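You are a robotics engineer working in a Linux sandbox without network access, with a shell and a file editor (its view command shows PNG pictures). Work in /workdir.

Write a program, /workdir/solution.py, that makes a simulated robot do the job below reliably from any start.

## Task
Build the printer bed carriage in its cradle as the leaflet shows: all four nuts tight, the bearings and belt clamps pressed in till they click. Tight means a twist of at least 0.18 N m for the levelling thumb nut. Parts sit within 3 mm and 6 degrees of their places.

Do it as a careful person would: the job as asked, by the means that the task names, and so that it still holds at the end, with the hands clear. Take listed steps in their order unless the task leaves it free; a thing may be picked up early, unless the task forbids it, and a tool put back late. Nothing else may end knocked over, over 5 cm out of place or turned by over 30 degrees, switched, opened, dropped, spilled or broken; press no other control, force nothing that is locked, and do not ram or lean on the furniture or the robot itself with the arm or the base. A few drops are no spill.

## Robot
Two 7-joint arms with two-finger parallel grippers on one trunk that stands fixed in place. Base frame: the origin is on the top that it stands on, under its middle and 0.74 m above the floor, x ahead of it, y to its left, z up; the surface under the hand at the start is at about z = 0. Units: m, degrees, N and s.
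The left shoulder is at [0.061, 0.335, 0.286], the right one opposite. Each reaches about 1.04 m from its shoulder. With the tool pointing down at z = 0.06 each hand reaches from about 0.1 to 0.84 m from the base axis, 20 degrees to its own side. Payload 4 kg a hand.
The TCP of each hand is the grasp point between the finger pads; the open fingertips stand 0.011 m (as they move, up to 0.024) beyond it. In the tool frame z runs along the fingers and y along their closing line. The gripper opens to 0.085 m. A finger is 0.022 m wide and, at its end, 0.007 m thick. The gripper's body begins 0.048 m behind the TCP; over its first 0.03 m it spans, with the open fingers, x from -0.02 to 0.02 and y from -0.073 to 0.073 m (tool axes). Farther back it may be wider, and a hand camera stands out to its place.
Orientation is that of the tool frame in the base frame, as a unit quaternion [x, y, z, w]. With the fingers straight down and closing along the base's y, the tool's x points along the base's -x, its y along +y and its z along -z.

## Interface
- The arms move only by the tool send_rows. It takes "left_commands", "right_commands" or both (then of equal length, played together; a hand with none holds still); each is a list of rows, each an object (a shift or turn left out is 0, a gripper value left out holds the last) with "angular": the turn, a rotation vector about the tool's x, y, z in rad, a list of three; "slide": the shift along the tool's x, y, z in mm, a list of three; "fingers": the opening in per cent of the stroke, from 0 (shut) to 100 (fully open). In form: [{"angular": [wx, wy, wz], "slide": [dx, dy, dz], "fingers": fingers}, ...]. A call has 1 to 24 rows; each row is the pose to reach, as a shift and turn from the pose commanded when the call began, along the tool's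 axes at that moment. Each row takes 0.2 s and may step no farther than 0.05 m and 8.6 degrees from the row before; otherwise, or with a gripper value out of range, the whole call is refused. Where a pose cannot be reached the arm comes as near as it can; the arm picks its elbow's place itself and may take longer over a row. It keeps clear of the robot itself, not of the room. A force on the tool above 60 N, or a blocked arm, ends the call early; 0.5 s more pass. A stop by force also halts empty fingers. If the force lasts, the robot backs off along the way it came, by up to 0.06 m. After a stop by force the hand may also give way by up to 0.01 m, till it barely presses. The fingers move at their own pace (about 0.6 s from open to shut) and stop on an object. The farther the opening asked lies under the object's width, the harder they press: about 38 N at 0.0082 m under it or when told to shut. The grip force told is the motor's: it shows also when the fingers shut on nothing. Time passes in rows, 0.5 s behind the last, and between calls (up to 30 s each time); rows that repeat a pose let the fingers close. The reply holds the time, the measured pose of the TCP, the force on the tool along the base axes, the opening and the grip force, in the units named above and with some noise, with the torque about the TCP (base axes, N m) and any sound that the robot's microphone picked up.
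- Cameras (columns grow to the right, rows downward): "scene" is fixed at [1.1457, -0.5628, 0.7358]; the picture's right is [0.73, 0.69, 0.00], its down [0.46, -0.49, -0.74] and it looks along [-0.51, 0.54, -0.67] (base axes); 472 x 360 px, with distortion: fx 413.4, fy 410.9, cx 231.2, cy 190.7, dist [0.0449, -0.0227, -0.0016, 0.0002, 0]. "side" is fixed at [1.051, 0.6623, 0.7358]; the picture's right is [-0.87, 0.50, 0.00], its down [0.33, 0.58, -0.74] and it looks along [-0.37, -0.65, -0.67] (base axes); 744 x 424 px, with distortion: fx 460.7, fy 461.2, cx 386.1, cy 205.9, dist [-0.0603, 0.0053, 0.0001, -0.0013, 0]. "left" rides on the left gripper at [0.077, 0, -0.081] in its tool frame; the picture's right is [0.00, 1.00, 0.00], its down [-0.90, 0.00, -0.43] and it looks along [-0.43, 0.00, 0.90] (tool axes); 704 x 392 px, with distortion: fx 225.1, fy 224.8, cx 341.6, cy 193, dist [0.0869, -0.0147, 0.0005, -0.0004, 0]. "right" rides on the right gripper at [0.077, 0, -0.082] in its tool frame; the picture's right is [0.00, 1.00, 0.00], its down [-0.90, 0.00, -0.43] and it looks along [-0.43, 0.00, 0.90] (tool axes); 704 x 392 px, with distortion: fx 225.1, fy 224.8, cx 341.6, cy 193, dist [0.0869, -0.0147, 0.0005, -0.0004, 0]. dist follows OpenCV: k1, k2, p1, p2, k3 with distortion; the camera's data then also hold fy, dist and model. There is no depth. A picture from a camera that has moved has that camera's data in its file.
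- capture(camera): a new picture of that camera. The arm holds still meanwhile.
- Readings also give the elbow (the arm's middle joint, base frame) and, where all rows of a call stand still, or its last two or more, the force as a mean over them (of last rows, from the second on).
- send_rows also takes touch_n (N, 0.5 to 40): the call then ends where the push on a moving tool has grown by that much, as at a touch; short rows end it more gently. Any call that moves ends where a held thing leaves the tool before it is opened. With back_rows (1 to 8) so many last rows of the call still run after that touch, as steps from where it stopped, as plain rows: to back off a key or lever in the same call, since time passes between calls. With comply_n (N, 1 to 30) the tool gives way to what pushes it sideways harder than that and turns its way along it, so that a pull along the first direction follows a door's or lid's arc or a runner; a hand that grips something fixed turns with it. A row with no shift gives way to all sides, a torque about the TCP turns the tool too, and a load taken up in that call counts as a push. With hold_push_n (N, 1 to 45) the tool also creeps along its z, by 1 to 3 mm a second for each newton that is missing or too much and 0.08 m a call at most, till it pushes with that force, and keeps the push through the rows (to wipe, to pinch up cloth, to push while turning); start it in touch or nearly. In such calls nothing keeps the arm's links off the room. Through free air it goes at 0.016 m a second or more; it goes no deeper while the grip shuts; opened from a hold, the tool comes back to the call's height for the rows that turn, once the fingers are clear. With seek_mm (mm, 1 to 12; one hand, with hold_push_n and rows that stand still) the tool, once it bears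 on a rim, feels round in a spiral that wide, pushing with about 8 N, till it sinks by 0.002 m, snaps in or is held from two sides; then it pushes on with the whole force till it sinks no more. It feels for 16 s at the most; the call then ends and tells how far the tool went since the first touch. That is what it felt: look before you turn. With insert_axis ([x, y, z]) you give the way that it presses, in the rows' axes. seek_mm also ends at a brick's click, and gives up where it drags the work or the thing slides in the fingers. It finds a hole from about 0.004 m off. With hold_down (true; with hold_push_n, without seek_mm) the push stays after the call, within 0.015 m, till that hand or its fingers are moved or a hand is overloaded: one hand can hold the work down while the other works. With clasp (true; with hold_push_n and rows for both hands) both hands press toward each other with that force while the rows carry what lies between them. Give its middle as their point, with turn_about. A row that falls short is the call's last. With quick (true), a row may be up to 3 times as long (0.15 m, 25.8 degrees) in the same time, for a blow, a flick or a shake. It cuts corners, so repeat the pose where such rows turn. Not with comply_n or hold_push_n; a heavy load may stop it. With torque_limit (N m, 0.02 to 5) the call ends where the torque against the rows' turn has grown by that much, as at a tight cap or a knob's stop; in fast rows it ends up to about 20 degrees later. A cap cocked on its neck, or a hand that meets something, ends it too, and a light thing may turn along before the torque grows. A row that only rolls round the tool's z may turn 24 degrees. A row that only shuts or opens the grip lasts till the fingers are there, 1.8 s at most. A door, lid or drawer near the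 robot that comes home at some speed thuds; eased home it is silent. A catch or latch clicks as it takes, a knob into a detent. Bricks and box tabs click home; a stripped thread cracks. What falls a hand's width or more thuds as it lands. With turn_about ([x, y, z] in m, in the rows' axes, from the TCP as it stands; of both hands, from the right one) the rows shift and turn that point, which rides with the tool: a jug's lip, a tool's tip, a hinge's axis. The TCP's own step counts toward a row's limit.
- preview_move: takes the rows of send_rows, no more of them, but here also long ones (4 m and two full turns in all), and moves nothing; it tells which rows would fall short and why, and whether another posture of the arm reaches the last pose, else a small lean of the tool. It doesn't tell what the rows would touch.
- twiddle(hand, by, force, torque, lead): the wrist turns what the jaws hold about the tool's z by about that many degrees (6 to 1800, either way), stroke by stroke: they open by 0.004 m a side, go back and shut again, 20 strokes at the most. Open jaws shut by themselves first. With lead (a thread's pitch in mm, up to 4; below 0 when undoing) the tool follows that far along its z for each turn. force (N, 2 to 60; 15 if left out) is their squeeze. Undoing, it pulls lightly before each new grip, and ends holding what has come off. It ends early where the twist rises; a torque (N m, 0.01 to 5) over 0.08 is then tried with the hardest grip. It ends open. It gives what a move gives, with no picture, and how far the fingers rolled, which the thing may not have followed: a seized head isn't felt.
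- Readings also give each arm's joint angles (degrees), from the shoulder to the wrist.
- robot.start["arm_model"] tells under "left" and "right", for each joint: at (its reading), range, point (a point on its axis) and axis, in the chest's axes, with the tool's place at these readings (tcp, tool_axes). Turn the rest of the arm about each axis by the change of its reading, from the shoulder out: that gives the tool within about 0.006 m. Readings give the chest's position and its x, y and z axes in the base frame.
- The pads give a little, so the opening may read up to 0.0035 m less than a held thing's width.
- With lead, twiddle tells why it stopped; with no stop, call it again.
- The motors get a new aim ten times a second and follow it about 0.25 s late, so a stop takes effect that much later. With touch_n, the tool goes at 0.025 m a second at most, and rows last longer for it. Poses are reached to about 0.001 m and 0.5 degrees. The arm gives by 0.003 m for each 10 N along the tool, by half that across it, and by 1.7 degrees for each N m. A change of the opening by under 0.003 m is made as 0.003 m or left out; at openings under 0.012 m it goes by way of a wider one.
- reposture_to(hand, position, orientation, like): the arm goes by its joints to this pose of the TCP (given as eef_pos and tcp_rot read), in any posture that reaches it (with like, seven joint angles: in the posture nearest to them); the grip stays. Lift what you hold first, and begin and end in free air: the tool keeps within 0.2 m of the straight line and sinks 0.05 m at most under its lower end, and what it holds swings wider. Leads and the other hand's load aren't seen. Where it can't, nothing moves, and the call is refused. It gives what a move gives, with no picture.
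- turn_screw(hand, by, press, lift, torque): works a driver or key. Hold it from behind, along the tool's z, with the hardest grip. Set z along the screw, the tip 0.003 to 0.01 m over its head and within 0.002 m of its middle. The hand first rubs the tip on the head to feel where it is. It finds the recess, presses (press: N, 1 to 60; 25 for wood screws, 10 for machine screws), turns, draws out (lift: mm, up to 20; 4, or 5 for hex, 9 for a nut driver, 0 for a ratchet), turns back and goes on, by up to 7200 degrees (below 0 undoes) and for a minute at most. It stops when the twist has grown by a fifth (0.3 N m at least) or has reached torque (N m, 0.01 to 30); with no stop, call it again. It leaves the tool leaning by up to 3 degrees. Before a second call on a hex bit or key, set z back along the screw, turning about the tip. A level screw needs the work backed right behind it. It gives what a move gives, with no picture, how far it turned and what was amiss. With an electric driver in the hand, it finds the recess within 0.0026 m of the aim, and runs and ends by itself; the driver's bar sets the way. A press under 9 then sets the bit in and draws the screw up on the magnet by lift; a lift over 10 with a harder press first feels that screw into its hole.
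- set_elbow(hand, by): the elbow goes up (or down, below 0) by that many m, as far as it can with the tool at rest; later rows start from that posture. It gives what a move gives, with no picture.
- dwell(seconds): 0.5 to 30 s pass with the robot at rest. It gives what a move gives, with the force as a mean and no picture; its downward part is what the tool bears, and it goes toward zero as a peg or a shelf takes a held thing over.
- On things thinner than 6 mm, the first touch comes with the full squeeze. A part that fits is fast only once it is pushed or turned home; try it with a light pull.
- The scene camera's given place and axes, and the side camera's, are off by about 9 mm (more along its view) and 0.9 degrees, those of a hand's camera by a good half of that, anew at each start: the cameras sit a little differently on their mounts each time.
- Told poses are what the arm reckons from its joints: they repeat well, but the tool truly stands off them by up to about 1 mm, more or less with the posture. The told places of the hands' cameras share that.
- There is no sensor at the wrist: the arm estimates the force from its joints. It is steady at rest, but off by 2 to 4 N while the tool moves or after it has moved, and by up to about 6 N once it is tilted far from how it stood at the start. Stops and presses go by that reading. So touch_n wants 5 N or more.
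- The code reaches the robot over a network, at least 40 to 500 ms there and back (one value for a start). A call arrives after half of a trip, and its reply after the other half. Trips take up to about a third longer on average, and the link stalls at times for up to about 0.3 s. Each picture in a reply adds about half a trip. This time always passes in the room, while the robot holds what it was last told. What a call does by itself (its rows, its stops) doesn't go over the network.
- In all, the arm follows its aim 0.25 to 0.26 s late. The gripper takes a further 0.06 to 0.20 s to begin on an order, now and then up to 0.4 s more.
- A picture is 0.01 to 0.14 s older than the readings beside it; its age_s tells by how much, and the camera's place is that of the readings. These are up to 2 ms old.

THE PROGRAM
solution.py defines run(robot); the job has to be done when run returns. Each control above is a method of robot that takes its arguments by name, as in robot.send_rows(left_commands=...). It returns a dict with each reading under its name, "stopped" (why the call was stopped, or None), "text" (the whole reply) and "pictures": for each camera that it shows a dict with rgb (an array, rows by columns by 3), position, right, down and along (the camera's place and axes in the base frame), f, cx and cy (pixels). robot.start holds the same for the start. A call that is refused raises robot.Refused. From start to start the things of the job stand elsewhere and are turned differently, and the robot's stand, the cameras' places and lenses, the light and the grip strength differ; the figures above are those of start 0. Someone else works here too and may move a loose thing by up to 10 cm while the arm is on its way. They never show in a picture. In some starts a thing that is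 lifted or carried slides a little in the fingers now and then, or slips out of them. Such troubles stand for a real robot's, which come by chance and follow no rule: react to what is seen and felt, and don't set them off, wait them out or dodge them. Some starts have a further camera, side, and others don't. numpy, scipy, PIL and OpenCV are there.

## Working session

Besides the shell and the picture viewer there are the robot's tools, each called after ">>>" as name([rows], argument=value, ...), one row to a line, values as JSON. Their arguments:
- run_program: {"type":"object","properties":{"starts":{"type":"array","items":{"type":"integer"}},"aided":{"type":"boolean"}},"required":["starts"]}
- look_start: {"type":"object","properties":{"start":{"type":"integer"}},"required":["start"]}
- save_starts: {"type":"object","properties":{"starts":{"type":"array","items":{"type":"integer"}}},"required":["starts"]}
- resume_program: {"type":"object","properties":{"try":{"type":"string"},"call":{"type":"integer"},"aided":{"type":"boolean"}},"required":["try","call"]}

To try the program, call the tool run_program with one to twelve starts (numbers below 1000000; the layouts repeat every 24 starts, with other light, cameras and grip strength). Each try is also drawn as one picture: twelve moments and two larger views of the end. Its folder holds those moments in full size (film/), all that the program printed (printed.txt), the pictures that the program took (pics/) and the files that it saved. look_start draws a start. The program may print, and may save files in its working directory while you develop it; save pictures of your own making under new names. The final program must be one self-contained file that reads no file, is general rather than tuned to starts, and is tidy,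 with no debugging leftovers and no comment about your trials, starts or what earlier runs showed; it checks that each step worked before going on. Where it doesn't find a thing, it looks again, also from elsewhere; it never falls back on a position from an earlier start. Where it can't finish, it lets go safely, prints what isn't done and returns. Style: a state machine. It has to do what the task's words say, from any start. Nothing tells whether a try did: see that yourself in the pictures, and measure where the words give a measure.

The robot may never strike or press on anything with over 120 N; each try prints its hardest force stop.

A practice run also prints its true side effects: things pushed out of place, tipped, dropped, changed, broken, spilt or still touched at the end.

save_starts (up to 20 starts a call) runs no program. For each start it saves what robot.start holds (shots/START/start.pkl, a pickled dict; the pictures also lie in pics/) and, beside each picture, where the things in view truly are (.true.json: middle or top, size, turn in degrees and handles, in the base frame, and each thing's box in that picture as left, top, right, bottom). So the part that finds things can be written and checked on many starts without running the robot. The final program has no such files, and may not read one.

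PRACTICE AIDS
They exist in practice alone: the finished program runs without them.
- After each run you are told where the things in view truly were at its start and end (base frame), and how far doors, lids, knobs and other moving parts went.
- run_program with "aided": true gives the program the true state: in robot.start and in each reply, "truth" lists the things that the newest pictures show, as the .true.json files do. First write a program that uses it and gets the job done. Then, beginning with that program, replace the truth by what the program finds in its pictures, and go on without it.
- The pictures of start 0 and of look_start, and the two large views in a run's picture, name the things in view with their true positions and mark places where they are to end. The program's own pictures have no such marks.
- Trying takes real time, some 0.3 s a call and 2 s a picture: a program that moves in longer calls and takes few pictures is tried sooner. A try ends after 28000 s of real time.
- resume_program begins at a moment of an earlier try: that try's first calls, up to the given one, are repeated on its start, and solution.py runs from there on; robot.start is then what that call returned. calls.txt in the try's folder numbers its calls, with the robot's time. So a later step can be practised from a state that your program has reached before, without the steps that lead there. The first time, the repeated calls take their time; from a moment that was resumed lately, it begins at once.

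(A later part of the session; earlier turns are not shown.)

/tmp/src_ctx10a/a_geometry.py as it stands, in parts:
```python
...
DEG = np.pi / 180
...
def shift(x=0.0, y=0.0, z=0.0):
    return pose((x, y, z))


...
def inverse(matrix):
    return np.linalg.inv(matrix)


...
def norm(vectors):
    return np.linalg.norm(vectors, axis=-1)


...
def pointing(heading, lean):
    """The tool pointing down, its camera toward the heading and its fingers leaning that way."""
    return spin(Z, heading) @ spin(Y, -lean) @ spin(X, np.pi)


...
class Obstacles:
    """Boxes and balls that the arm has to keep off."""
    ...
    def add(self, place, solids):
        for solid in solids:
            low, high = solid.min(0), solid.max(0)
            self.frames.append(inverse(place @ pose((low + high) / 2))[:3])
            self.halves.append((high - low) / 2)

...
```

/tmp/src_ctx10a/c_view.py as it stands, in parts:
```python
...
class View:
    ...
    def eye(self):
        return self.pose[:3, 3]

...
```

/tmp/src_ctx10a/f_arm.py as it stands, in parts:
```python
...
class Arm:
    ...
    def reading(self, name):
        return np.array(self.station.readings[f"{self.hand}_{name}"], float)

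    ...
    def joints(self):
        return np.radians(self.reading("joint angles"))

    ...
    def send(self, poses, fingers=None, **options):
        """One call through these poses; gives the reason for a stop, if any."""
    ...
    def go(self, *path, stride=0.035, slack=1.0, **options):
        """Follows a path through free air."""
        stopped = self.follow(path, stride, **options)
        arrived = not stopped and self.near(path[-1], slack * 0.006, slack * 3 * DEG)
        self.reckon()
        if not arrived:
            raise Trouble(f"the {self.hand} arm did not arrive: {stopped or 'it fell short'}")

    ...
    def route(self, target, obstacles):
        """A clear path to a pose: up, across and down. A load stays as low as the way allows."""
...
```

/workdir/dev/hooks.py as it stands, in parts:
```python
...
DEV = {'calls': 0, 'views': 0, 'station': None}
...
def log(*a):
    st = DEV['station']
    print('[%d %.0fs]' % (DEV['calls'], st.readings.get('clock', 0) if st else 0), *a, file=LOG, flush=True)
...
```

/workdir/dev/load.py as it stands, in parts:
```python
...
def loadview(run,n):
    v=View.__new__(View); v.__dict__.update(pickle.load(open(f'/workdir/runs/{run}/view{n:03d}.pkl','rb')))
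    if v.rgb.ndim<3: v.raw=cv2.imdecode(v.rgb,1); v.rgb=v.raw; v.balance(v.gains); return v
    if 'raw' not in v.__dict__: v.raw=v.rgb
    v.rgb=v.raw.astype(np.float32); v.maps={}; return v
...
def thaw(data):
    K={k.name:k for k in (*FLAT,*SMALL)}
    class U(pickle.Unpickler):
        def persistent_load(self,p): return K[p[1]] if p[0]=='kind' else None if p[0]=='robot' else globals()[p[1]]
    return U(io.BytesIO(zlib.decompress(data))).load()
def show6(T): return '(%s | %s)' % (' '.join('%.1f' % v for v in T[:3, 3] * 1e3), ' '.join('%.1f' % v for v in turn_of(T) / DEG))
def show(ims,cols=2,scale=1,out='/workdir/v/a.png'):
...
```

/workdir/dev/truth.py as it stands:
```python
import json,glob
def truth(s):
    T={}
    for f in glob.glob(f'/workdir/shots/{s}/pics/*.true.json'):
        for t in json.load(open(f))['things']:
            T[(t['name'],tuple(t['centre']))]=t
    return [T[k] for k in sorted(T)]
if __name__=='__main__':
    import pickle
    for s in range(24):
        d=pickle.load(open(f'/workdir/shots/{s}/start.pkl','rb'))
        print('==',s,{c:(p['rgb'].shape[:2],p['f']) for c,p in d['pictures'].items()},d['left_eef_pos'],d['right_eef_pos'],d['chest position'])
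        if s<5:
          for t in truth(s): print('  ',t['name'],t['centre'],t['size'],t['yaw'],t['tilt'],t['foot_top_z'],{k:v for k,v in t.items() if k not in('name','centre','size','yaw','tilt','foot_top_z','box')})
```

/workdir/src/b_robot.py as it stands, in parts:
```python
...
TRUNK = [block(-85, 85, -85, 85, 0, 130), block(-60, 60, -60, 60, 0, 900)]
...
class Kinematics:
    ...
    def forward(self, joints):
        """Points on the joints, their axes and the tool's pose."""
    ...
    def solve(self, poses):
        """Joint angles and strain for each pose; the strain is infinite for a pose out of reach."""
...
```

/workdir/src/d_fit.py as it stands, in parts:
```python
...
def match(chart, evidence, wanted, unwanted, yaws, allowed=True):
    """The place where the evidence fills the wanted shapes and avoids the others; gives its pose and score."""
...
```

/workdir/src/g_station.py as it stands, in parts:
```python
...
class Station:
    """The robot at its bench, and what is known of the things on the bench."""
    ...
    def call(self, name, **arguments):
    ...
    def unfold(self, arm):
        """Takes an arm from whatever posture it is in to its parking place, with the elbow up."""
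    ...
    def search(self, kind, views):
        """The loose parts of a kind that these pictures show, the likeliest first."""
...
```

```bash
cd /workdir && cat src/b_robot.py; cat dev/hooks.py; cat dev/load.py
```

```text
# ---------------------------------------------------------------- the robot's build

STROKE = 0.085
PAD_HALF_WIDTH = 0.011
PAD_THICKNESS = 0.007
CAMERA_AT = np.array([0.077, 0.0, -0.081])
CAMERA_LOOKS = np.array([-0.43, 0.0, 0.903])
CAMERA_DOWN = np.array([-0.903, 0.0, -0.43])
HAND_BALLS = np.array([(0, 22, -69, 21), (0, -22, -69, 21), (0, 0, -105, 39), (0, 0, -140, 43), (0, 0, -180, 48),
                       (0, 0, -225, 52), (0, 0, -268, 58), (0, 0, -310, 68), (82, 0, -92, 30),
                       (50, 0, -120, 24), (50, 0, -168, 34),
                       *product((-45,), (-17, 0, 17), (-92, -107, -122), (13,))]) * MM
TRUNK = [block(-85, 85, -85, 85, 0, 130), block(-60, 60, -60, 60, 0, 900)]

# For each joint: the range that may be used and the range that is comfortable, in degrees.
JOINT_USABLE = np.array([(-165, 165), (-20, 110), (-1, 1), (17, 141), (-140, 140), (14, 112), (-163, 163)]) * DEG
JOINT_EASY = np.array([(-120, 120), (0, 80), (-1, 1), (45, 125), (-50, 50), (35, 95), (-100, 100)]) * DEG
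JOINT_STRAIN = np.array([0.3, 1.0, 0.0, 12.0, 0.6, 7.0, 1.0])


def reach_of_fingers(opening):
    """How far the fingertips stand beyond the TCP; the pads swing on links as they shut."""
    link, open_offset = 0.05715, 0.0376
    offset = open_offset - (STROKE - opening) / 2
    return 0.0105 + np.sqrt(link ** 2 - offset ** 2) - np.sqrt(link ** 2 - open_offset ** 2)


def hand_balls(opening):
    """The hand as balls (x, y, z, radius) in the tool frame; the pads are a lattice of points."""
    tip, half = reach_of_fingers(opening), opening / 2
    finger = [(x, half + y, tip - z, 0.0) for x in np.linspace(-PAD_HALF_WIDTH, PAD_HALF_WIDTH, 6)
              for y in (0, PAD_THICKNESS / 2, PAD_THICKNESS) for z in (0, 0.005, 0.011, 0.018)]
    finger += [(0, half + 0.007, tip - 0.018, 0.007), (0, half + 0.009, tip - 0.032, 0.011),
               (0, half + 0.013, tip - 0.050, 0.017), (0, 0.5 * half + 0.031, -0.066, 0.021)]
    finger = np.array(finger)
    return np.vstack([finger, finger * (1, -1, 1, 1), HAND_BALLS])


def finger_solids(opening):
    """The fingers as they hide things from the hand's camera, in the tool frame."""
    tip, half = reach_of_fingers(opening) / MM, opening / 2 / MM
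    pad = block(-11, 11, half, half + 7, tip - 38, tip - 1)
    holder = np.vstack([block(-7, 7, half, half + 13, tip - 12, tip - 11),
                        block(-13, 13, half + 2, half + 20, tip - 50, tip - 42)])
    links = np.vstack([block(-19, 19, half + 2, half + 24, tip - 44, tip - 42), block(-20, 20, 8, 80, -62, -60),
                       block(-15, 15, half + 20, half + 44, tip - 56, tip - 48)])
    palm = block(-25, 25, 0, 40, -70, -51)
    return [solid * (1, side, 1) for solid in (pad, holder, links, palm) for side in (1, -1)]


class Kinematics:
    """One arm's joints, with a closed solution for the posture that has the elbow straight up."""

    def __init__(self, model, readings):
        chest = pose(readings["chest position"])
        chest[:3, :3] = np.array(readings["chest axes"]).T
        self.points = carry(chest, model["point"])
        self.axes = np.array(model["axis"]) @ chest[:3, :3].T
        self.axes /= norm(self.axes)[:, None]
        self.tool = chest @ pose(model["tcp"], Rotation.from_matrix(np.array(model["tool_axes"]).T).as_rotvec())
        self.points, self.axes, self.tool = self.forward(-np.radians(model["at"]))
        self.signs = np.sign(self.axes[:, 1] + self.axes[:, 2])
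        self.shoulder = np.append(self.points[0, :2], self.points[1, 2])
        self.upper_arm, self.forearm, self.hand = np.diff(np.append(self.points[1::2, 2], self.tool[2, 3]))

    def forward(self, joints):
        """Points on the joints, their axes and the tool's pose."""
        motion = np.eye(4)
        points, axes = [], []
        for point, axis, step in zip(self.points, self.axes,
                                     Rotation.from_rotvec(self.axes * joints[:, None]).as_matrix()):
            points.append(carry(motion, point))
            axes.append(motion[:3, :3] @ axis)
            motion[:3, 3] += motion[:3, :3] @ (point - step @ point)
            motion[:3, :3] = motion[:3, :3] @ step
        return np.array(points), np.array(axes), motion @ self.tool

    def solve(self, poses):
        """Joint angles and strain for each pose; the strain is infinite for a pose out of reach."""
        poses = np.reshape(poses, (-1, 4, 4))
        wrist = poses[:, :3, 3] - self.hand * poses[:, :3, 2] - self.shoulder
        swing = np.arctan2(wrist[:, 1], wrist[:, 0])
        cosine = (norm(wrist) ** 2 - self.upper_arm ** 2 - self.forearm ** 2) / (2 * self.upper_arm * self.forearm)
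        elbow = np.arccos(np.clip(cosine, -1, 1))
        lift = np.arctan2(norm(wrist[:, :2]), wrist[:, 2]) - np.arctan2(
            self.forearm * np.sin(elbow), self.upper_arm + self.forearm * np.cos(elbow))
        forearm = Rotation.from_euler("ZY", np.column_stack([swing, lift + elbow])).as_matrix()
        rest = forearm.transpose(0, 2, 1) @ poses[:, :3, :3] @ self.tool[:3, :3].T
        joints = np.column_stack([swing, lift, 0 * lift, elbow, np.arctan2(rest[:, 1, 2], rest[:, 0, 2]),
                                  np.arccos(np.clip(rest[:, 2, 2], -1, 1)), np.arctan2(rest[:, 2, 1], -rest[:, 2, 0])])
        strain = (joints - np.clip(joints, *JOINT_EASY.T)) ** 2 @ JOINT_STRAIN
        strain[(joints != np.clip(joints, *JOINT_USABLE.T)).any(1)] = np.inf
        return joints * self.signs, strain

    def link_balls(self, joints):
        """Upper arm and forearm as balls, and the tool's pose."""
        points, _, tool = self.forward(joints)
        shoulder, elbow, wrist = points[1::2]
        centres = [shoulder + share * (elbow - shoulder) for share in np.linspace(0.3, 1, 6)]
        centres += [elbow + share * (wrist - elbow) for share in np.linspace(0.2, 0.8, 4)]
        return np.column_stack([centres, np.full(len(centres), 0.062)]), tool


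# ---- development hooks
import pickle, time, traceback, base64, zlib, io
np.set_printoptions(precision=2, suppress=True, linewidth=200)
DEV = {'calls': 0, 'views': 0, 'station': None}
LOG = open('log.txt', 'w')
KINDS = {k.name: k for k in (*FLAT, *SMALL)}
def log(*a):
    st = DEV['station']
    print('[%d %.0fs]' % (DEV['calls'], st.readings.get('clock', 0) if st else 0), *a, file=LOG, flush=True)
def say(*a):
    log(*a); print(*a)
def show6(T):
    return '(%s | %s)' % (' '.join('%.1f' % v for v in T[:3, 3] * 1e3), ' '.join('%.1f' % v for v in turn_of(T) / DEG))
def truth_of(st, name, near):
    ts = [t for t in st.readings.get('truth', []) if name in t['name']]
    if not ts: return None
    t = min(ts, key=lambda t: norm(np.array(t['centre'])[:2] - near[:2]))
    return t['centre'], t['yaw'], t['tilt']
_capture = Arm.capture
def _dev_capture(self):
    robot = self.station.robot
    self.rest()
    reply = robot.capture(camera=self.hand); DEV['calls'] += 1
    if 'truth' in reply: self.station.readings['truth'] = reply['truth']
    view = self.view_of(reply['pictures'][self.hand])
    DEV['views'] += 1
    view.number = DEV['views']; view.truth = reply.get('truth')
    ok, png = cv2.imencode('.png', reply['pictures'][self.hand]['rgb'])
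    pickle.dump({**view.__dict__, 'rgb': png, 'maps': {}, 'hand': self.hand, 'opening': self.opening, 'joints': self.joints, 'gains': self.gains,
                 'truth': reply.get('truth'), 'state': freeze(self.station)}, open(f'view{view.number:03d}.pkl', 'wb'))
    log('view', view.number, self.hand)
    return view
Arm.capture = _dev_capture
_call = Station.call
def _dev_call(self, name, **a):
    DEV['station'] = self
    DEV['calls'] += 1
    r = _call(self, name, **a)
    hand = a.get('hand') or ('left' if 'left_commands' in a else 'right' if 'right_commands' in a else None)
    arm = [x for x in self.arms if x.hand == hand]
    extra = {k: v for k, v in a.items() if k not in ('left_commands', 'right_commands', 'position', 'orientation', 'like', 'hand')}
    known = {k for k in r if k.startswith(('left_', 'right_', 'chest'))} | {'text', 'pictures', 'truth', 'clock', 'stopped'} | {k for k in r if 'allow a turn' in k}
    if name == 'dwell' and a['seconds'] == 0.5: return r
    log(name, hand, len(a.get(f'{hand}_commands', ())) or '', extra or '', *([np.round(arm[0].tool[:3, 3] * 1e3, 1), 'F', arm[0].reading('force'), 'T', arm[0].reading('torque'), 'w%.1f' % (arm[0].opening * 1e3), 'g%.0f' % arm[0].reading('grasp_force')] if arm else []),
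        (r['stopped'] or '')[:110], {k: r[k] for k in r if k not in known} or '')
    return r
Station.call = _dev_call
_measure = Station.measure; _fit = fit; LASTFIT = [None]
def fit(*a, **k):
    LASTFIT[0] = _fit(*a, **k); return LASTFIT[0]
def _dev_measure(self, part, views, *a, **k):
    before = part.pose
    try: _measure(self, part, views, *a, **k); r = LASTFIT[0]
    except Trouble as e:
        log('measure failed', e); raise
    log('measure', part.kind.name, 'sup %.2f' % r.support, 'moved', show6(inverse(pose(before[:3, 3])) @ part.pose @ inverse(before) @ pose(before[:3, 3])), 'mid', part.middle * 1e3, 'yaw %.1f' % (yaw_of(part.pose) / DEG), 'truth', truth_of(self, part.kind.name, part.middle))
    return r
Station.measure = _dev_measure
class _P(pickle.Pickler):
    def persistent_id(self, o):
        if isinstance(o, Kind): return ('kind', o.name)
        if DEV['station'] is not None and o is DEV['station'].robot: return ('robot', '')
        if isinstance(o, type) and globals().get(o.__name__) is o and o.__module__ == Station.__module__: return ('class', o.__name__)
        return None
def freeze(obj):
    st = DEV['station']
    if st is None: return None
    keep = st.readings; st.readings = {k: v for k, v in keep.items() if k not in ('pictures', 'text')}
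    f = io.BytesIO()
    try: _P(f).dump(obj)
    finally: st.readings = keep
    return zlib.compress(f.getvalue())
def thaw(data, robot):
    class U(pickle.Unpickler):
        def persistent_load(self, p): return KINDS[p[1]] if p[0] == 'kind' else robot if p[0] == 'robot' else globals()[p[1]]
    return U(io.BytesIO(zlib.decompress(data))).load()
def checkpoint(name, obj):
    pickle.dump((DEV['calls'], freeze(obj)), open(f'state_{name}.pkl', 'wb')); log('CHECKPOINT', name, DEV['calls'])
def resumed(robot):
    if 'RESUME' not in globals(): return None
    DEV['calls'], data = pickle.loads(base64.b64decode(RESUME))
    obj = thaw(data, robot)
    st = obj[0] if isinstance(obj, tuple) else getattr(obj, 'station', obj)
    for a in st.arms:
        if not hasattr(a, 'aim'): a.aim = a.tool
    DEV['station'] = st
    return obj
_sight = Hold.sight
def _dev_sight(self, view):
    f = _sight(self, view)
    mid = carry(view.tool @ self.seat, middle_of(self.part.kind.bulk))
    t = truth_of(self.station, self.part.kind.name, mid)
    log('sight', self.part.kind.name, 'sup %.2f' % f.support, 'slip', show6(f.pose @ inverse(self.seen)), 'true-seat', t and ((np.array(t[0]) - mid) * 1e3, t[2]))
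    return f
Hold.sight = _dev_sight
_plan = plan_move
def plan_move(station, part, *a, **k):
    t = time.time(); m = _plan(station, part, *a, **k)
    f = lambda T: round(np.degrees(np.arctan2(T[2, 0], -T[2, 2])))
    log('PLAN', part.kind.name, m.arm.hand, 'w%.0f' % (m.grasp.width * 1e3), 'lean', f(m.start), f(m.end), 'from', m.start[:3, 3] * 1e3, 'to', m.end[:3, 3] * 1e3, 'last', m.last, '%.1fs' % (time.time() - t))
    return m
_insert = Hold.insert
def _dev_insert(self, place, depth):
    r = _insert(self, place, depth); log('INSERT', self.part.kind.name, '%.1f' % (r * 1e3), 'off', (self.part.pose - place)[:2, 3] * 1e3); return r
Hold.insert = _dev_insert
_inspect = Station.inspect; _best_fit = best_fit; SCORES = []
def best_fit(kind, views, guesses, spread, screens):
    f = _best_fit(kind, views, guesses, spread, screens); SCORES.append('%s%.2f' % ('L' if spread is LEANING else '', f.score)); return f
def _dev_inspect(self, part):
    SCORES.clear()
    try: _inspect(self, part)
    finally: log('INSPECT', part.kind.name, ' '.join(SCORES), 'tilt %.0f' % (tilt_of(part.pose) / DEG), 'level', part.level, 'mid', part.middle * 1e3, 'truth', truth_of(self, part.kind.name, part.middle))
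Station.inspect = _dev_inspect
import glob,pickle,sys,time
exec(''.join(open(f).read()+'\n' for f in sorted(glob.glob('/workdir/src/*.py'))))
from truth import truth
np.set_printoptions(precision=3,suppress=True,linewidth=200)
def loadview(run,n):
    v=View.__new__(View); v.__dict__.update(pickle.load(open(f'/workdir/runs/{run}/view{n:03d}.pkl','rb')))
    if v.rgb.ndim<3: v.raw=cv2.imdecode(v.rgb,1); v.rgb=v.raw; v.balance(v.gains); return v
    if 'raw' not in v.__dict__: v.raw=v.rgb
    v.rgb=v.raw.astype(np.float32); v.maps={}; return v
import zlib,io
def thaw(data):
    K={k.name:k for k in (*FLAT,*SMALL)}
    class U(pickle.Unpickler):
        def persistent_load(self,p): return K[p[1]] if p[0]=='kind' else None if p[0]=='robot' else globals()[p[1]]
    return U(io.BytesIO(zlib.decompress(data))).load()
def show6(T): return '(%s | %s)' % (' '.join('%.1f' % v for v in T[:3, 3] * 1e3), ' '.join('%.1f' % v for v in turn_of(T) / DEG))
def show(ims,cols=2,scale=1,out='/workdir/v/a.png'):
    ims=[np.asarray(i) for i in ims]
    ims=[(np.clip(i,0,1)*255).astype(np.uint8) if i.dtype!=np.uint8 else i for i in ims]
    ims=[np.dstack([i]*3) if i.ndim==2 else i for i in ims]
    ims=[cv2.resize(i,None,fx=scale,fy=scale,interpolation=cv2.INTER_AREA if scale<1 else cv2.INTER_CUBIC) for i in ims]
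    H=max(i.shape[0] for i in ims);W=max(i.shape[1] for i in ims)
    im=np.zeros((H*((len(ims)+cols-1)//cols),W*cols,3),np.uint8)
    for k,i in enumerate(ims): im[k//cols*H:k//cols*H+i.shape[0],k%cols*W:k%cols*W+i.shape[1]]=i
    cv2.imwrite(out,im[:,:,::-1])
SURVEYS={int(r.split('start')[1]):r.split('/')[-1] for r in sorted(glob.glob('/workdir/runs/00[78]_*'))}
def survey(s):
    info=pickle.load(open(f'/workdir/runs/{SURVEYS[s]}/info.pkl','rb'))
    for h,i in info.items():
        for k in('calib','survey'):
            i[k]=[loadview(SURVEYS[s],n) for n in i[k]]
            for v in i[k]: v.correct(i['correction'])
    return info

def oldview(run,name,hand):
    d=pickle.load(open(f'/workdir/runs/{run}/{name}.pkl','rb'))
    info=pickle.load(open('/workdir/runs/007_start0/info2.pkl','rb'))
    v=View(d['pic'],info[hand][0],np.array([1.08,1,.94])); v.raw=d['pic']['rgb']
    v.tool=pose(d['pos'],Rotation.from_matrix(d['rot']).as_rotvec()); v.screens=placed(v.tool,finger_solids(0.085)); return v
def draw(v,layers,place,screens=(),zoom=3,half=None,at=None):
    im=cv2.resize(v.raw,None,fx=zoom,fy=zoom,interpolation=cv2.INTER_CUBIC); allp=[]
    for L,c in zip(layers,[(0,255,255),(255,0,255),(255,255,0)]):
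        pts,_=outline(v,placed(place,L.solids),[*placed(place,L.screens),*v.screens,*screens])
        if not len(pts): continue
        px=v.project(pts); allp.append(px)
        for p in (px+0.5)*zoom-0.5: cv2.circle(im,(int(round(p[0]*16)),int(round(p[1]*16))),12,c,-1,cv2.LINE_AA,4)
    if half:
        c=v.project(place[:3,3]) if at is None else at
        if allp and at is None: a=np.vstack(allp); c=(a.min(0)+a.max(0))/2
        h=np.broadcast_to(half,2)
        x,y=np.clip(c,h,v.size-h).astype(int); im=im[(y-h[1])*zoom:(y+h[1])*zoom,(x-h[0])*zoom:(x+h[0])*zoom]
    return im
def survey2(s):
    """survey views with the joint calibration and colour gains"""
    import os
    info=survey(s); f=f'/workdir/runs/{SURVEYS[s]}/info2.pkl'
    if not os.path.exists(f): pickle.dump({h:calibrate(i['calib']+i['survey'],i['cradle']) for h,i in info.items()},open(f,'wb'))
    for h,(c,C) in pickle.load(open(f,'rb')).items():
        i=info[h]; i['correction'],i['cradle']=c,C
        for v in i['calib']+i['survey']: v.correct(c)
        i['gains']=colour_gains(i['calib'],C)
        for v in i['calib']+i['survey']: v.balance(i['gains'])
    return info
import re,os
def stock_views(run):
    """for each STOCK in a run's log: (views, station as it was before that stock-taking, call)"""
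    L=open(f'/workdir/runs/{run}/log.txt').read().split('\n'); cur=[]; first=True
    for i,l in enumerate(L):
        if ' STATE ' in l: cur=[]
        m=re.search(r'\] view (\d+) ',l)
        if m: cur.append(int(m.group(1)))
        if ' STOCK ' in l:
            vs=[loadview(run,n) for n in cur]
            if first and int(l[1:].split()[0])<150 and os.path.exists(f'/workdir/runs/{run}/state_c%04d.pkl'%int(l[1:].split()[0])):
                st=thaw(pickle.load(open(f'/workdir/runs/{run}/state_c%04d.pkl'%int(l[1:].split()[0]),'rb'))[1]).station
                keep=[]
                for a in st.arms:
                    mine=[v for v in vs if v.hand==a.hand][-(9 if len(st.working)==1 else 7):]
                    for v in mine: v.mount(a.mount); v.rgb=v.raw; v.balance(a.gains)
                    keep+=mine[5:]+mine[1:5:2]
                vs=keep
            else: st=thaw(vs[-1].state)
            first=False
            yield vs,st,int(l[1:].split()[0])
```

```bash
cd /workdir/dev && cat > /tmp/a.py <<'E'
from load import *
run='033_start167'
ims=[]
for n in (112,113,114,125,126):
    v=loadview(run,n); st=thaw(v.state)
    print(n,np.degrees(v.joints), show6(v.tool))
    for a in st.arms: print('  ',a.hand,a.reading('eef_pos'),a.reading('joint angles'),a.reading('elbow'),a.reading('force'))
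    ims.append(v.raw)
show(ims,cols=2)
E
PYTHONPATH=.:$PYTHONPATH python3 /tmp/a.py; ls ../runs/033_start167/film | head -20; cat ../runs/033_start167/printed.txt | tail -20
```

```text
112 [  17.7   46.5  -10.2   94.6   11.7   39.8 -108.7] (517.2 125.1 26.0 | -142.8 -109.6 -0.0)
   left [0.517 0.125 0.026] [  17.7   46.5  -10.2   94.6   11.7   39.8 -108.7] [0.352 0.243 0.576] [ 0.  -0.3 -1. ]
   right [ 0.387 -0.559  0.33 ] [-35.1  12.3   0.1  88.3   0.   79.3   0.2] [ 0.13  -0.386  0.697] [-3.   1.3 -0.9]
113 [27.9 49.3 -1.  72.8  0.3 60.6 92.2] (559.6 55.6 83.6 | 87.8 -154.9 -3.4)
   left [0.56  0.056 0.084] [27.9 49.3 -1.  72.8  0.3 60.6 92.2] [0.345 0.185 0.56 ] [-26.1   5.5   7.3]
   right [ 0.387 -0.559  0.33 ] [-35.1  12.3   0.2  88.2   0.   79.3   0.2] [ 0.13  -0.386  0.697] [-3.   1.4 -0.9]
114 [ 28.   49.4   0.   72.1   0.1  58.5 -27.5] (578.4 53.8 85.7 | -179.9 0.7 -0.0)
   left [0.578 0.054 0.086] [ 28.   49.4   0.   72.1   0.1  58.5 -27.5] [0.345 0.185 0.56 ] [ 0.8  0.8 -0.6]
   right [ 0.387 -0.559  0.33 ] [-35.1  12.3   0.2  88.3   0.   79.3   0.2] [ 0.13  -0.386  0.697] [-2.9  1.4 -0.8]
125 [27.3 50.4 -0.7 70.1  0.5 59.6 91.9] (585.5 53.1 85.5 | 90.1 -155.7 -0.0)
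   left [0.586 0.053 0.086] [27.3 50.4 -0.7 70.1  0.5 59.6 91.9] [0.35  0.186 0.554] [-0.1 -1.  -1.5]
   right [ 0.387 -0.56   0.33 ] [-33.   12.4   2.9  88.2  -0.6  79.3   1.1] [ 0.133 -0.384  0.697] [-2.4  1.2  0.6]
126 [ 27.7  50.3   0.3  70.2  -0.4  59.6 -27.4] (585.6 53.4 85.5 | -180.0 -0.0 0.4)
   left [0.586 0.053 0.086] [ 27.7  50.3   0.3  70.2  -0.4  59.6 -27.4] [0.349 0.184 0.555] [ 1.6 -0.7 -1.4]
   right [ 0.387 -0.56   0.33 ] [-33.   12.4   2.9  88.2  -0.6  79.3   1.1] [ 0.133 -0.384  0.697] [-2.4  1.4  0.7]
00_0s.png
01_56s.png
02_106s.png
03_182s.png
04_298s.png
05_463s.png
06_644s.png
07_850s.png
08_1046s.png
09_1296s.png
10_1594s.png
11_1920s.png
too many
```

View /workdir/v/a.png

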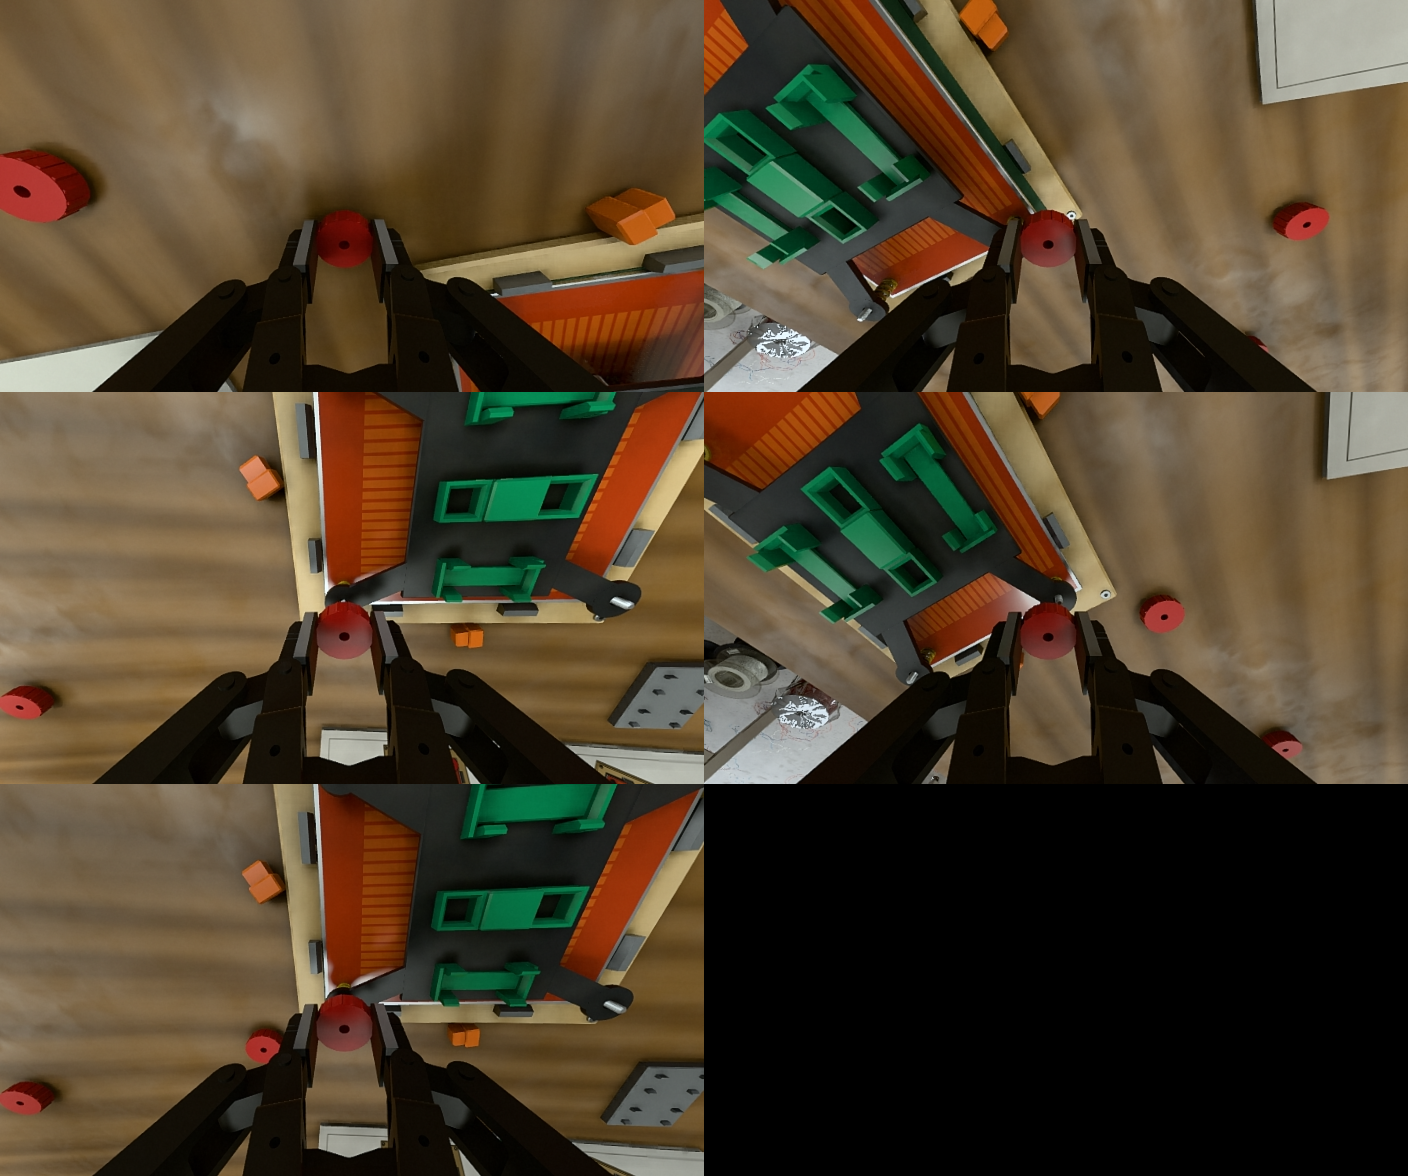

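```bash
cd /workdir && cat > /tmp/b.py <<'E'
import re,glob,numpy as np
rows=[]
for f in sorted(glob.glob('runs/0[23][0-9]_*/log.txt')):
    L=open(f).read().split('\n'); prev=None
    for l in L:
        m=re.match(r'\[(\d+) (\d+)s\] (send_rows|reposture_to) (\w+) .*?\[([-\d. e]+)\] F \[([-\d. ]+)\]',l)
        if not m: continue
        p=np.array(m.group(5).split(),float); F=np.array(m.group(6).split(),float); t=int(m.group(2))
        if m.group(3)=='reposture_to' and prev is not None and prev[0]==m.group(4):
            rows.append((f.split('/')[1],int(m.group(1)),t-prev[2],np.linalg.norm(p-prev[1]),np.linalg.norm(F),p[2],float(re.search(r' g(\d+)',l).group(1)),l[-60:] if 'heard' in l or 'stopped' in l else ''))
        prev=(m.group(4),p,t)
print(len(rows))
import collections
print(collections.Counter(min(r[2],9) for r in rows if r[5]<110))
for r in rows:
    if int(r[1])>30 and (r[4]>8 or (3<r[3]<60) or r[7]): print(r)
E
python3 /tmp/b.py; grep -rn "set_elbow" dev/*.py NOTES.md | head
```

```text
8250
Counter({2: 1843, 3: 1478, 4: 929, 5: 358, 1: 320, 6: 11})
('020_start2', 320, 3, np.float64(5.0852728540365195), np.float64(1.8384776310850235), np.float64(330.2), 0.0, '')
('020_start2', 877, 4, np.float64(3.549647869859776), np.float64(2.9), np.float64(61.3), 0.0, '')
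('020_start2', 890, 3, np.float64(5.408326913196004), np.float64(1.9672315572906003), np.float64(329.8), 0.0, '')
('020_start8', 903, 4, np.float64(3.963584236521274), np.float64(2.7658633371878665), np.float64(58.1), 0.0, '')
('023_start10', 496, 2, np.float64(3.0675723300356093), np.float64(1.8708286933869709), np.float64(329.5), 0.0, '')
('023_start10', 946, 2, np.float64(3.4799425282610645), np.float64(1.449137674618944), np.float64(66.5), 0.0, '')
('023_start11', 510, 2, np.float64(3.1320919526731457), np.float64(2.4859605789312105), np.float64(330.3), 0.0, '')
('023_start11', 1096, 4, np.float64(4.593473631142317), np.float64(1.6309506430300091), np.float64(330.1), 0.0, '')
('023_start12', 1006, 2, np.float64(3.203123475609393), np.float64(1.2806248474865698), np.float64(83.9), 0.0, '')
('023_start13', 1001, 5, np.float64(3.2372828112477294), np.float64(2.5317977802344327), np.float64(61.8), 0.0, '')
('023_start17', 235, 3, np.float64(3.4842502780368507), np.float64(1.4142135623730951), np.float64(329.7), 0.0, '')
('023_start9', 909, 4, np.float64(4.682947789587235), np.float64(2.734958866235469), np.float64(330.0), 0.0, '')
('026_start27', 256, 3, np.float64(3.2939338184000966), np.float64(0.9486832980505138), np.float64(329.9), 0.0, '')
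('026_start57', 1129, 2, np.float64(4.178516483155242), np.float64(1.3152946437965904), np.float64(329.8), 0.0, '')
('027_start71', 305, 3, np.float64(3.8065732621348585), np.float64(0.9055385138137417), np.float64(79.4), 0.0, '')
('027_start76', 1127, 3, np.float64(4.002499219237919), np.float64(0.9899494936611666), np.float64(85.7), 0.0, '')
('027_start84', 1116, 3, np.float64(5.25071423713002), np.float64(4.4821869662029945), np.float64(64.5), 0.0, '')
('027_start86', 327, 3, np.float64(3.313608305156182), np.float64(1.5264337522473748), np.float64(329.4), 0.0, '')
('027_start86', 1106, 2, np.float64(3.151190251317768), np.float64(1.5297058540778354), np.float64(85.0), 0.0, '')
('028_start101', 421, 3, np.float64(3.0364452901378374), np.float64(0.714142842854285), np.float64(57.8), 0.0, '')
('028_start102', 235, 2, np.float64(3.432200460346138), np.float64(3.2310988842807022), np.float64(330.0), 0.0, '')
('028_start102', 640, 3, np.float64(3.281767816284377), np.float64(0.787400787401181), np.float64(330.1), 0.0, '')
('028_start106', 1022, 1, np.float64(14.531001341958497), np.float64(4.508880127038198), np.float64(38.3), 22.0, " left the tool; the commanded pose is now the measured one'}")
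('028_start106', 1545, 1, np.float64(3.2155870381626905), np.float64(1.9519221295943137), np.float64(330.0), 0.0, '')
('028_start107', 739, 2, np.float64(4.2107006542854455), np.float64(1.6733200530681511), np.float64(330.1), 0.0, '')
('028_start109', 398, 2, np.float64(3.5042830935870874), np.float64(1.8027756377319946), np.float64(329.7), 0.0, '')
('028_start111', 524, 1, np.float64(3.8910152916687184), np.float64(1.0099504938362078), np.float64(329.5), 0.0, '')
('028_start96', 1629, 2, np.float64(3.1527765540868633), np.float64(1.5620499351813308), np.float64(330.0), 0.0, '')
('028_start99', 123, 3, np.float64(3.0413812651490892), np.float64(1.5937377450509227), np.float64(329.6), 0.0, '')
('029_start124', 417, 4, np.float64(3.9102429592034182), np.float64(3.6918829883949464), np.float64(66.4), 0.0, '')
('029_start128', 450, 2, np.float64(3.5566838487557413), np.float64(0.7071067811865476), np.float64(80.0), 0.0, '')
('029_start136', 163, 2, np.float64(3.02985148150862), np.float64(2.215851980616034), np.float64(329.5), 0.0, '')
('029_start136', 937, 2, np.float64(3.0116440692751207), np.float64(2.658947160061666), np.float64(329.9), 0.0, '')
('030_start144', 1064, 1, np.float64(4.1785164831552635), np.float64(3.1511902513177463), np.float64(329.5), 0.0, '')
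('030_start148', 1188, 2, np.float64(4.1988093550434415), np.float64(1.7378147196982767), np.float64(85.1), 0.0, '')
('030_start149', 1267, 3, np.float64(3.2341923257592957), np.float64(0.6782329983125268), np.float64(330.0), 0.0, '')
('030_start149', 1345, 3, np.float64(3.7549966711037), np.float64(1.0723805294763609), np.float64(85.7), 0.0, '')
('030_start150', 1104, 4, np.float64(4.201190307520082), np.float64(1.70293863659264), np.float64(64.1), 0.0, '')
('032_start155', 1053, 4, np.float64(4.311612227462028), np.float64(3.3674916480965473), np.float64(64.3), 0.0, '')
('032_start157', 1004, 1, np.float64(3.5242020373412495), np.float64(0.812403840463596), np.float64(329.6), 0.0, '')
('032_start157', 1082, 2, np.float64(3.505709628591629), np.float64(1.5427248620541512), np.float64(85.5), 0.0, '')
('032_start159', 1100, 3, np.float64(3.001666203960704), np.float64(2.471841418861655), np.float64(85.2), 0.0, '')
('032_start160', 1297, 4, np.float64(3.59722114972102), np.float64(3.733630940518894), np.float64(64.2), 0.0, '')
('032_start162', 82, 2, np.float64(3.1717503054307814), np.float64(2.80713376952364), np.float64(330.4), 0.0, '')
('032_start162', 170, 1, np.float64(3.0675723300356217), np.float64(2.7820855486487113), np.float64(329.7), 0.0, '')
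('033_start167', 722, 3, np.float64(18.64966487634561), np.float64(27.233435332326327), np.float64(83.4), 36.0, '')
('033_start168', 267, 3, np.float64(3.3105890714493453), np.float64(2.046948949045872), np.float64(73.8), 0.0, '')
('033_start170', 204, 2, np.float64(3.1811947441173603), np.float64(1.063014581273465), np.float64(330.2), 0.0, '')
('033_start170', 939, 3, np.float64(4.513313638558737), np.float64(3.933192087859427), np.float64(61.4), 0.0, '')
('033_start171', 1153, 2, np.float64(3.1160872901766066), np.float64(2.9410882339705484), np.float64(330.0), 23.0, '')
('033_start172', 1030, 4, np.float64(3.001666203960726), np.float64(1.5811388300841898), np.float64(330.3), 0.0, '')
('033_start173', 830, 2, np.float64(3.45543050863419), np.float64(3.215587038162705), np.float64(330.0), 0.0, '')
('033_start173', 1150, 4, np.float64(3.4496376621320515), np.float64(1.746424919657298), np.float64(329.5), 0.0, '')
('033_start174', 354, 2, np.float64(4.029888335922007), np.float64(1.4730919862656235), np.float64(329.9), 0.0, '')
('033_start175', 784, 2, np.float64(3.212475680841785), np.float64(1.746424919657298), np.float64(48.5), 28.0, '')
('033_start176', 218, 2, np.float64(3.5242020373411784), np.float64(0.818535277187245), np.float64(80.5), 0.0, '')
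```

```bash
cd /workdir && cat dev/x_job.py | head -70; cat dev/build.py; cat > dev/x_elbow.py <<'E'
def run(robot):
    st = Station(robot); DEV['station'] = st
    for arm in st.arms: st.unfold(arm)
    arm = st.arms[0]
    st.working = st.arms
    room = Obstacles(); room.add(np.eye(4), TRUNK)
    def deviation(target):
        first, last = arm.joints, arm.kinematics.solve(target)[0][0]
        d = np.array([arm.kinematics.forward(first + s * (last - first))[2][:3, 3] - target[:3, 3] for s in np.linspace(0, 1, 11)])
        return np.round(d[np.argmax(norm(d))] * 1e3)
    pts = [(0.517, 0.125, -75), (0.578, 0.054, 120), (0.578, 0.054, 0), (0.45, 0.3, -100), (0.45, 0.3, 100), (0.6, 0.4, -30), (0.35, 0.1, 60), (0.35, 0.1, -120), (0.7, 0.0, 60), (0.7, 0.0, -110)]
    for k, (x, y, h) in enumerate(pts):
        target = shift(x, y, 0.16) @ pointing(h * DEG, 0)
        try:
            arm.go(*arm.route(target, room))
        except Trouble as e:
            print('trouble', e); continue
        t0 = st.readings['clock']
        print(k, 'joints', np.degrees(arm.joints).round(), 'dev', deviation(target), 'elbow', arm.reading('elbow'), 'top', arm.kinematics.forward(arm.kinematics.solve(target)[0][0])[0][3])
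        if abs(arm.joints[2]) > 12 * DEG:
            p0 = arm.tool
            r = st.call('set_elbow', hand=arm.hand, by=0.3)
            print('   set_elbow', np.degrees(arm.joints).round(), 'dev', deviation(target), 'moved', show6(inverse(p0) @ arm.tool), '%.1fs' % (st.readings['clock'] - t0), r['stopped'], r['text'][:200] if k < 3 else '')
            arm.send([arm.aim]); print('   after a still row', show6(inverse(target) @ arm.tool))
E
python3 dev/build.py hooks.py x_elbow.py
```

```text
_tighten = tighten; _stroke = stroke; REC = []
def stroke(swing, place, span):
    t = _stroke(swing, place, span); REC.append((span, t)); return t
def tighten(swing, axis):
    REC.clear()
    try: _tighten(swing, axis)
    finally:
        short = [t for s, t in REC if s < 0.5]
        log('TIGHTEN', swing.arm.hand, 'span %.0f' % (swing.span / DEG), 'turns %.1f' % (sum(s for s, t in REC if s > 0.5) / 2 / np.pi), 'twist', ' '.join('%.0f%s' % (100 * t, 's' if s < 0.5 else '') for s, t in REC), 'mean %.0f' % (100 * np.mean(short[-8:] or [0])), '|')
def dev_run(job, state):
    n = 0
    while state is not None:
        name = DEV['state'] = state.__name__; DEV['job'] = job
        if job.calibrated and job.due is globals().get('STOP_AT', 0): say('stop here'); return
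        if name != 'choose': log('STATE', name, getattr(job.due, 'name', None))
        if name == 'choose' and job.station.cradle is not None:
            checkpoint('c%04d' % DEV['calls'], job)
        try: state = state()
        except Trouble as e:
            log('TROUBLE', e); state = quiet(job.after, e)
            n += 1
            if n > globals().get('MAX_TROUBLES', 6): say('too many'); return
_stock = Station.take_stock
def _dev_stock(self, views):
    _stock(self, views); log('STOCK', ' '.join('%s(%d,%d,%d/%d)' % (p.kind.name.split()[-1][:3], *np.round(p.middle * 1e3), tilt_of(p.pose) / DEG) for p in self.parts if not p.fitted))
    seen = {}
    for v in views:
        for t in getattr(v, 'truth', None) or []: seen[(t['name'].split()[-1][:3], *np.round(np.array(t['centre']) * 1e3).astype(int).tolist(), t['tilt'])] = 1
    log('TRUE ', ' '.join('%s(%d,%d,%d/%d)' % k for k in sorted(seen)))
Station.take_stock = _dev_stock
def run(robot):
    try:
        job = resumed(robot)
        if job is None:
            job = Job(robot); DEV['station'] = job.station; state = job.locate
        else:
            if not isinstance(job, Job):
                st = job[0] if isinstance(job, tuple) else job
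                st.clicked = False; st.failed_holds = Counter()
                for p in st.parts: p.fast = p.fitted
                job = Job.__new__(Job); job.__dict__.update(station=st, hold=None, swing=None, views=[], troubles=0)
            state = job.choose
        if 'prepare' in globals(): state = prepare(job) or state
        dev_run(job, state)
        import resource; log('END', 'rss', resource.getrusage(0).ru_maxrss // 1024, 'cpu %.0f' % time.process_time())
    except Exception:
        log(traceback.format_exc()); print(traceback.format_exc()[-150:])

def quiet(f, *a):
    import contextlib
    with contextlib.redirect_stdout(io.StringIO()): return f(*a)
import sys,glob,base64,pickle
files=[a for a in sys.argv[1:] if a.endswith('.py')]; states=[a for a in sys.argv[1:] if a.endswith('.pkl')]
parts=[open(f).read().rstrip('\n')+'\n' for f in sorted(glob.glob('/workdir/src/*.py'))]+[open('/workdir/dev/'+f).read() for f in files]
for s in states:
    d=open(s,'rb').read(); parts.append('RESUME = %r\n'%base64.b64encode(d).decode()); print('resume at call',pickle.loads(d)[0])
src='\n\n'.join(parts)
compile(src,'solution.py','exec')
open('/workdir/solution.py','w').write(src); print(len(src.splitlines()),'lines')
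2105 lines
```

>>> run_program(starts=[0], aided=true)

```text
start 0: the program ran to its end; ended at 91 s after 31 calls; force stops 0; side effects: none; picture: runs/034_start0/film.png
truly, at the start (base frame, m): heated bed middle [0.745, -0.249, 0.017], turned 92.0 degrees; levelling spring middle [0.621, -0.111, 0.01], turned -41.0 degrees; levelling spring middle [0.575, 0.116, 0.01], turned -86.0 degrees; levelling spring middle [0.595, -0.251, 0.01], turned 16.0 degrees; levelling spring middle [0.542, -0.29, 0.01], turned -25.0 degrees; carriage plate middle [0.687, 0.358, 0.009], turned 1.0 degrees; levelling thumb nut middle [0.493, 0.234, 0.007], turned 101.0 degrees; levelling thumb nut middle [0.474, 0.076, 0.007], turned 55.0 degrees; levelling thumb nut middle [0.498, 0.39, 0.007], turned -35.0 degrees; levelling thumb nut middle [0.517, 0.164, 0.007], turned 167.0 degrees; linear bearing middle [0.472, -0.034, 0.008], turned 153.0 degrees; belt clamp middle [0.839, 0.19, 0.008], turned 72.0 degrees; linear bearing middle [0.491, -0.374, 0.008], turned 101.0 degrees; belt clamp middle [0.565, -0.025, 0.008], turned -10.0 degrees; leaflet middle [0.288, 0.066, 0.133], turned 91.0 degrees; bearing rest middle [0.505, -0.145, 0.006], turned 90.0 degrees
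truly, at the end (base frame, m): heated bed middle [0.745, -0.249, 0.017], turned 92.0 degrees; levelling spring middle [0.621, -0.111, 0.01], turned -41.0 degrees; levelling spring middle [0.575, 0.116, 0.01], turned -86.0 degrees; levelling spring middle [0.595, -0.251, 0.01], turned 16.0 degrees; levelling spring middle [0.542, -0.29, 0.01], turned -25.0 degrees; carriage plate middle [0.687, 0.358, 0.009], turned 1.0 degrees; levelling thumb nut middle [0.493, 0.234, 0.007], turned 101.0 degrees; levelling thumb nut middle [0.474, 0.076, 0.007], turned 55.0 degrees; levelling thumb nut middle [0.498, 0.39, 0.007], turned -35.0 degrees; levelling thumb nut middle [0.517, 0.164, 0.007], turned 167.0 degrees; linear bearing middle [0.472, -0.034, 0.008], turned 153.0 degrees; belt clamp middle [0.839, 0.19, 0.008], turned 72.0 degrees; linear bearing middle [0.491, -0.374, 0.008], turned 101.0 degrees; belt clamp middle [0.565, -0.025, 0.008], turned -10.0 degrees; leaflet middle [0.286, 0.068, 0.133], turned 92.0 degrees; bearing rest middle [0.505, -0.145, 0.006], turned 90.0 degrees
0 joints [  7.  37. -29.  87.  20.  61.  35.] dev [-5.  1. -6.] elbow [0.31 0.31 0.62] top [0.28 0.24 0.64]
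   set_elbow [ 10.  36. -23.  88.  15.  60.  38.] dev [-3.  0. -3.] moved (-0.2 -0.1 -0.3 | -0.0 -0.0 -0.0) 1.1s None clock: 25.9
left_eef_pos: [0.5166, 0.1252, 0.1605]
left_tcp_rot: [0.792, -0.61, -0.001, -0.002]
left_force: [-1.4, 0.2, -0.5]
left_torque: [-0.06, -0.09, 0.02]
left_width: 0.0852
left_grasp_force: 0.1
   after a still row (-0.3 0.3 -0.5 | 0.1 -0.2 0.2)
1 joints [  41.   46.   27.   68.  -20.   71. -134.] dev [-4.  2. -6.] elbow [0.29 0.14 0.58] top [0.32 0.2  0.59]
   set_elbow [  36.   45.   16.   68.  -12.   69. -140.] dev [-1.  0. -2.] moved (-0.1 0.0 -0.1 | -0.1 -0.1 -0.4) 1.2s None clock: 37.4
left_eef_pos: [0.5785, 0.0542, 0.1598]
left_tcp_rot: [0.498, 0.867, 0.0, 0.001]
left_force: [-1.1, 1.0, 0.8]
left_torque: [-0.24, -0.11, 0.05]
left_width: 0.0852
left_grasp_force: 0.1
left
   after a still row (-0.1 0.3 0.3 | -0.1 -0.1 -0.3)
2 joints [ 23.  45. -11.  67.   9.  69. -34.] dev [-1. -1.  0.] elbow [0.34 0.22 0.58] top [0.32 0.2  0.59]
3 joints [-26.  28. -42. 109.  23.  52.  73.] dev [-9. -0. -9.] elbow [0.23 0.42 0.66] top [0.21 0.32 0.68]
   set_elbow [ -8.  23. -16. 109.   8.  49.  88.] dev [-1. -1. -2.] moved (0.1 -0.0 0.0 | -0.1 0.1 -0.2) 1.7s None 
   after a still row (0.4 0.6 1.0 | 0.0 0.3 -0.0)
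4 joints [ 29.  24.  34. 111. -17.  51. -87.] dev [-4.  1. -5.] elbow [0.21 0.25 0.67] top [0.21 0.32 0.68]
   set_elbow [ 19.  22.  20. 110. -10.  49. -94.] dev [-1. -0. -2.] moved (-0.2 0.2 -0.2 | -0.0 -0.0 0.1) 1.3s None 
   after a still row (-0.0 -0.0 0.3 | -0.0 0.2 0.0)
5 joints [-14.  40. -12.  78.   8.  63.  31.] dev [-0. -1. -1.] elbow [0.32 0.4  0.61] top [0.32 0.37 0.61]
6 joints [ 44.  19.   8. 114.  -3.  47. -95.] dev [-1. -1.  0.] elbow [0.16 0.24 0.68] top [0.17 0.25 0.68]
7 joints [ 10.  24. -37. 112.  19.  50.  62.] dev [-5.  3. -6.] elbow [0.23 0.31 0.67] top [0.17 0.25 0.68]
   set_elbow [ 17.  22. -28. 113.  13.  48.  68.] dev [-3.  1. -3.] moved (0.2 -0.3 0.1 | -0.0 -0.0 0.5) 1.2s None 
   after a still row (0.3 0.1 -0.3 | -0.1 0.1 0.3)
trouble the left arm has no clear way
trouble the left arm has no clear way
```

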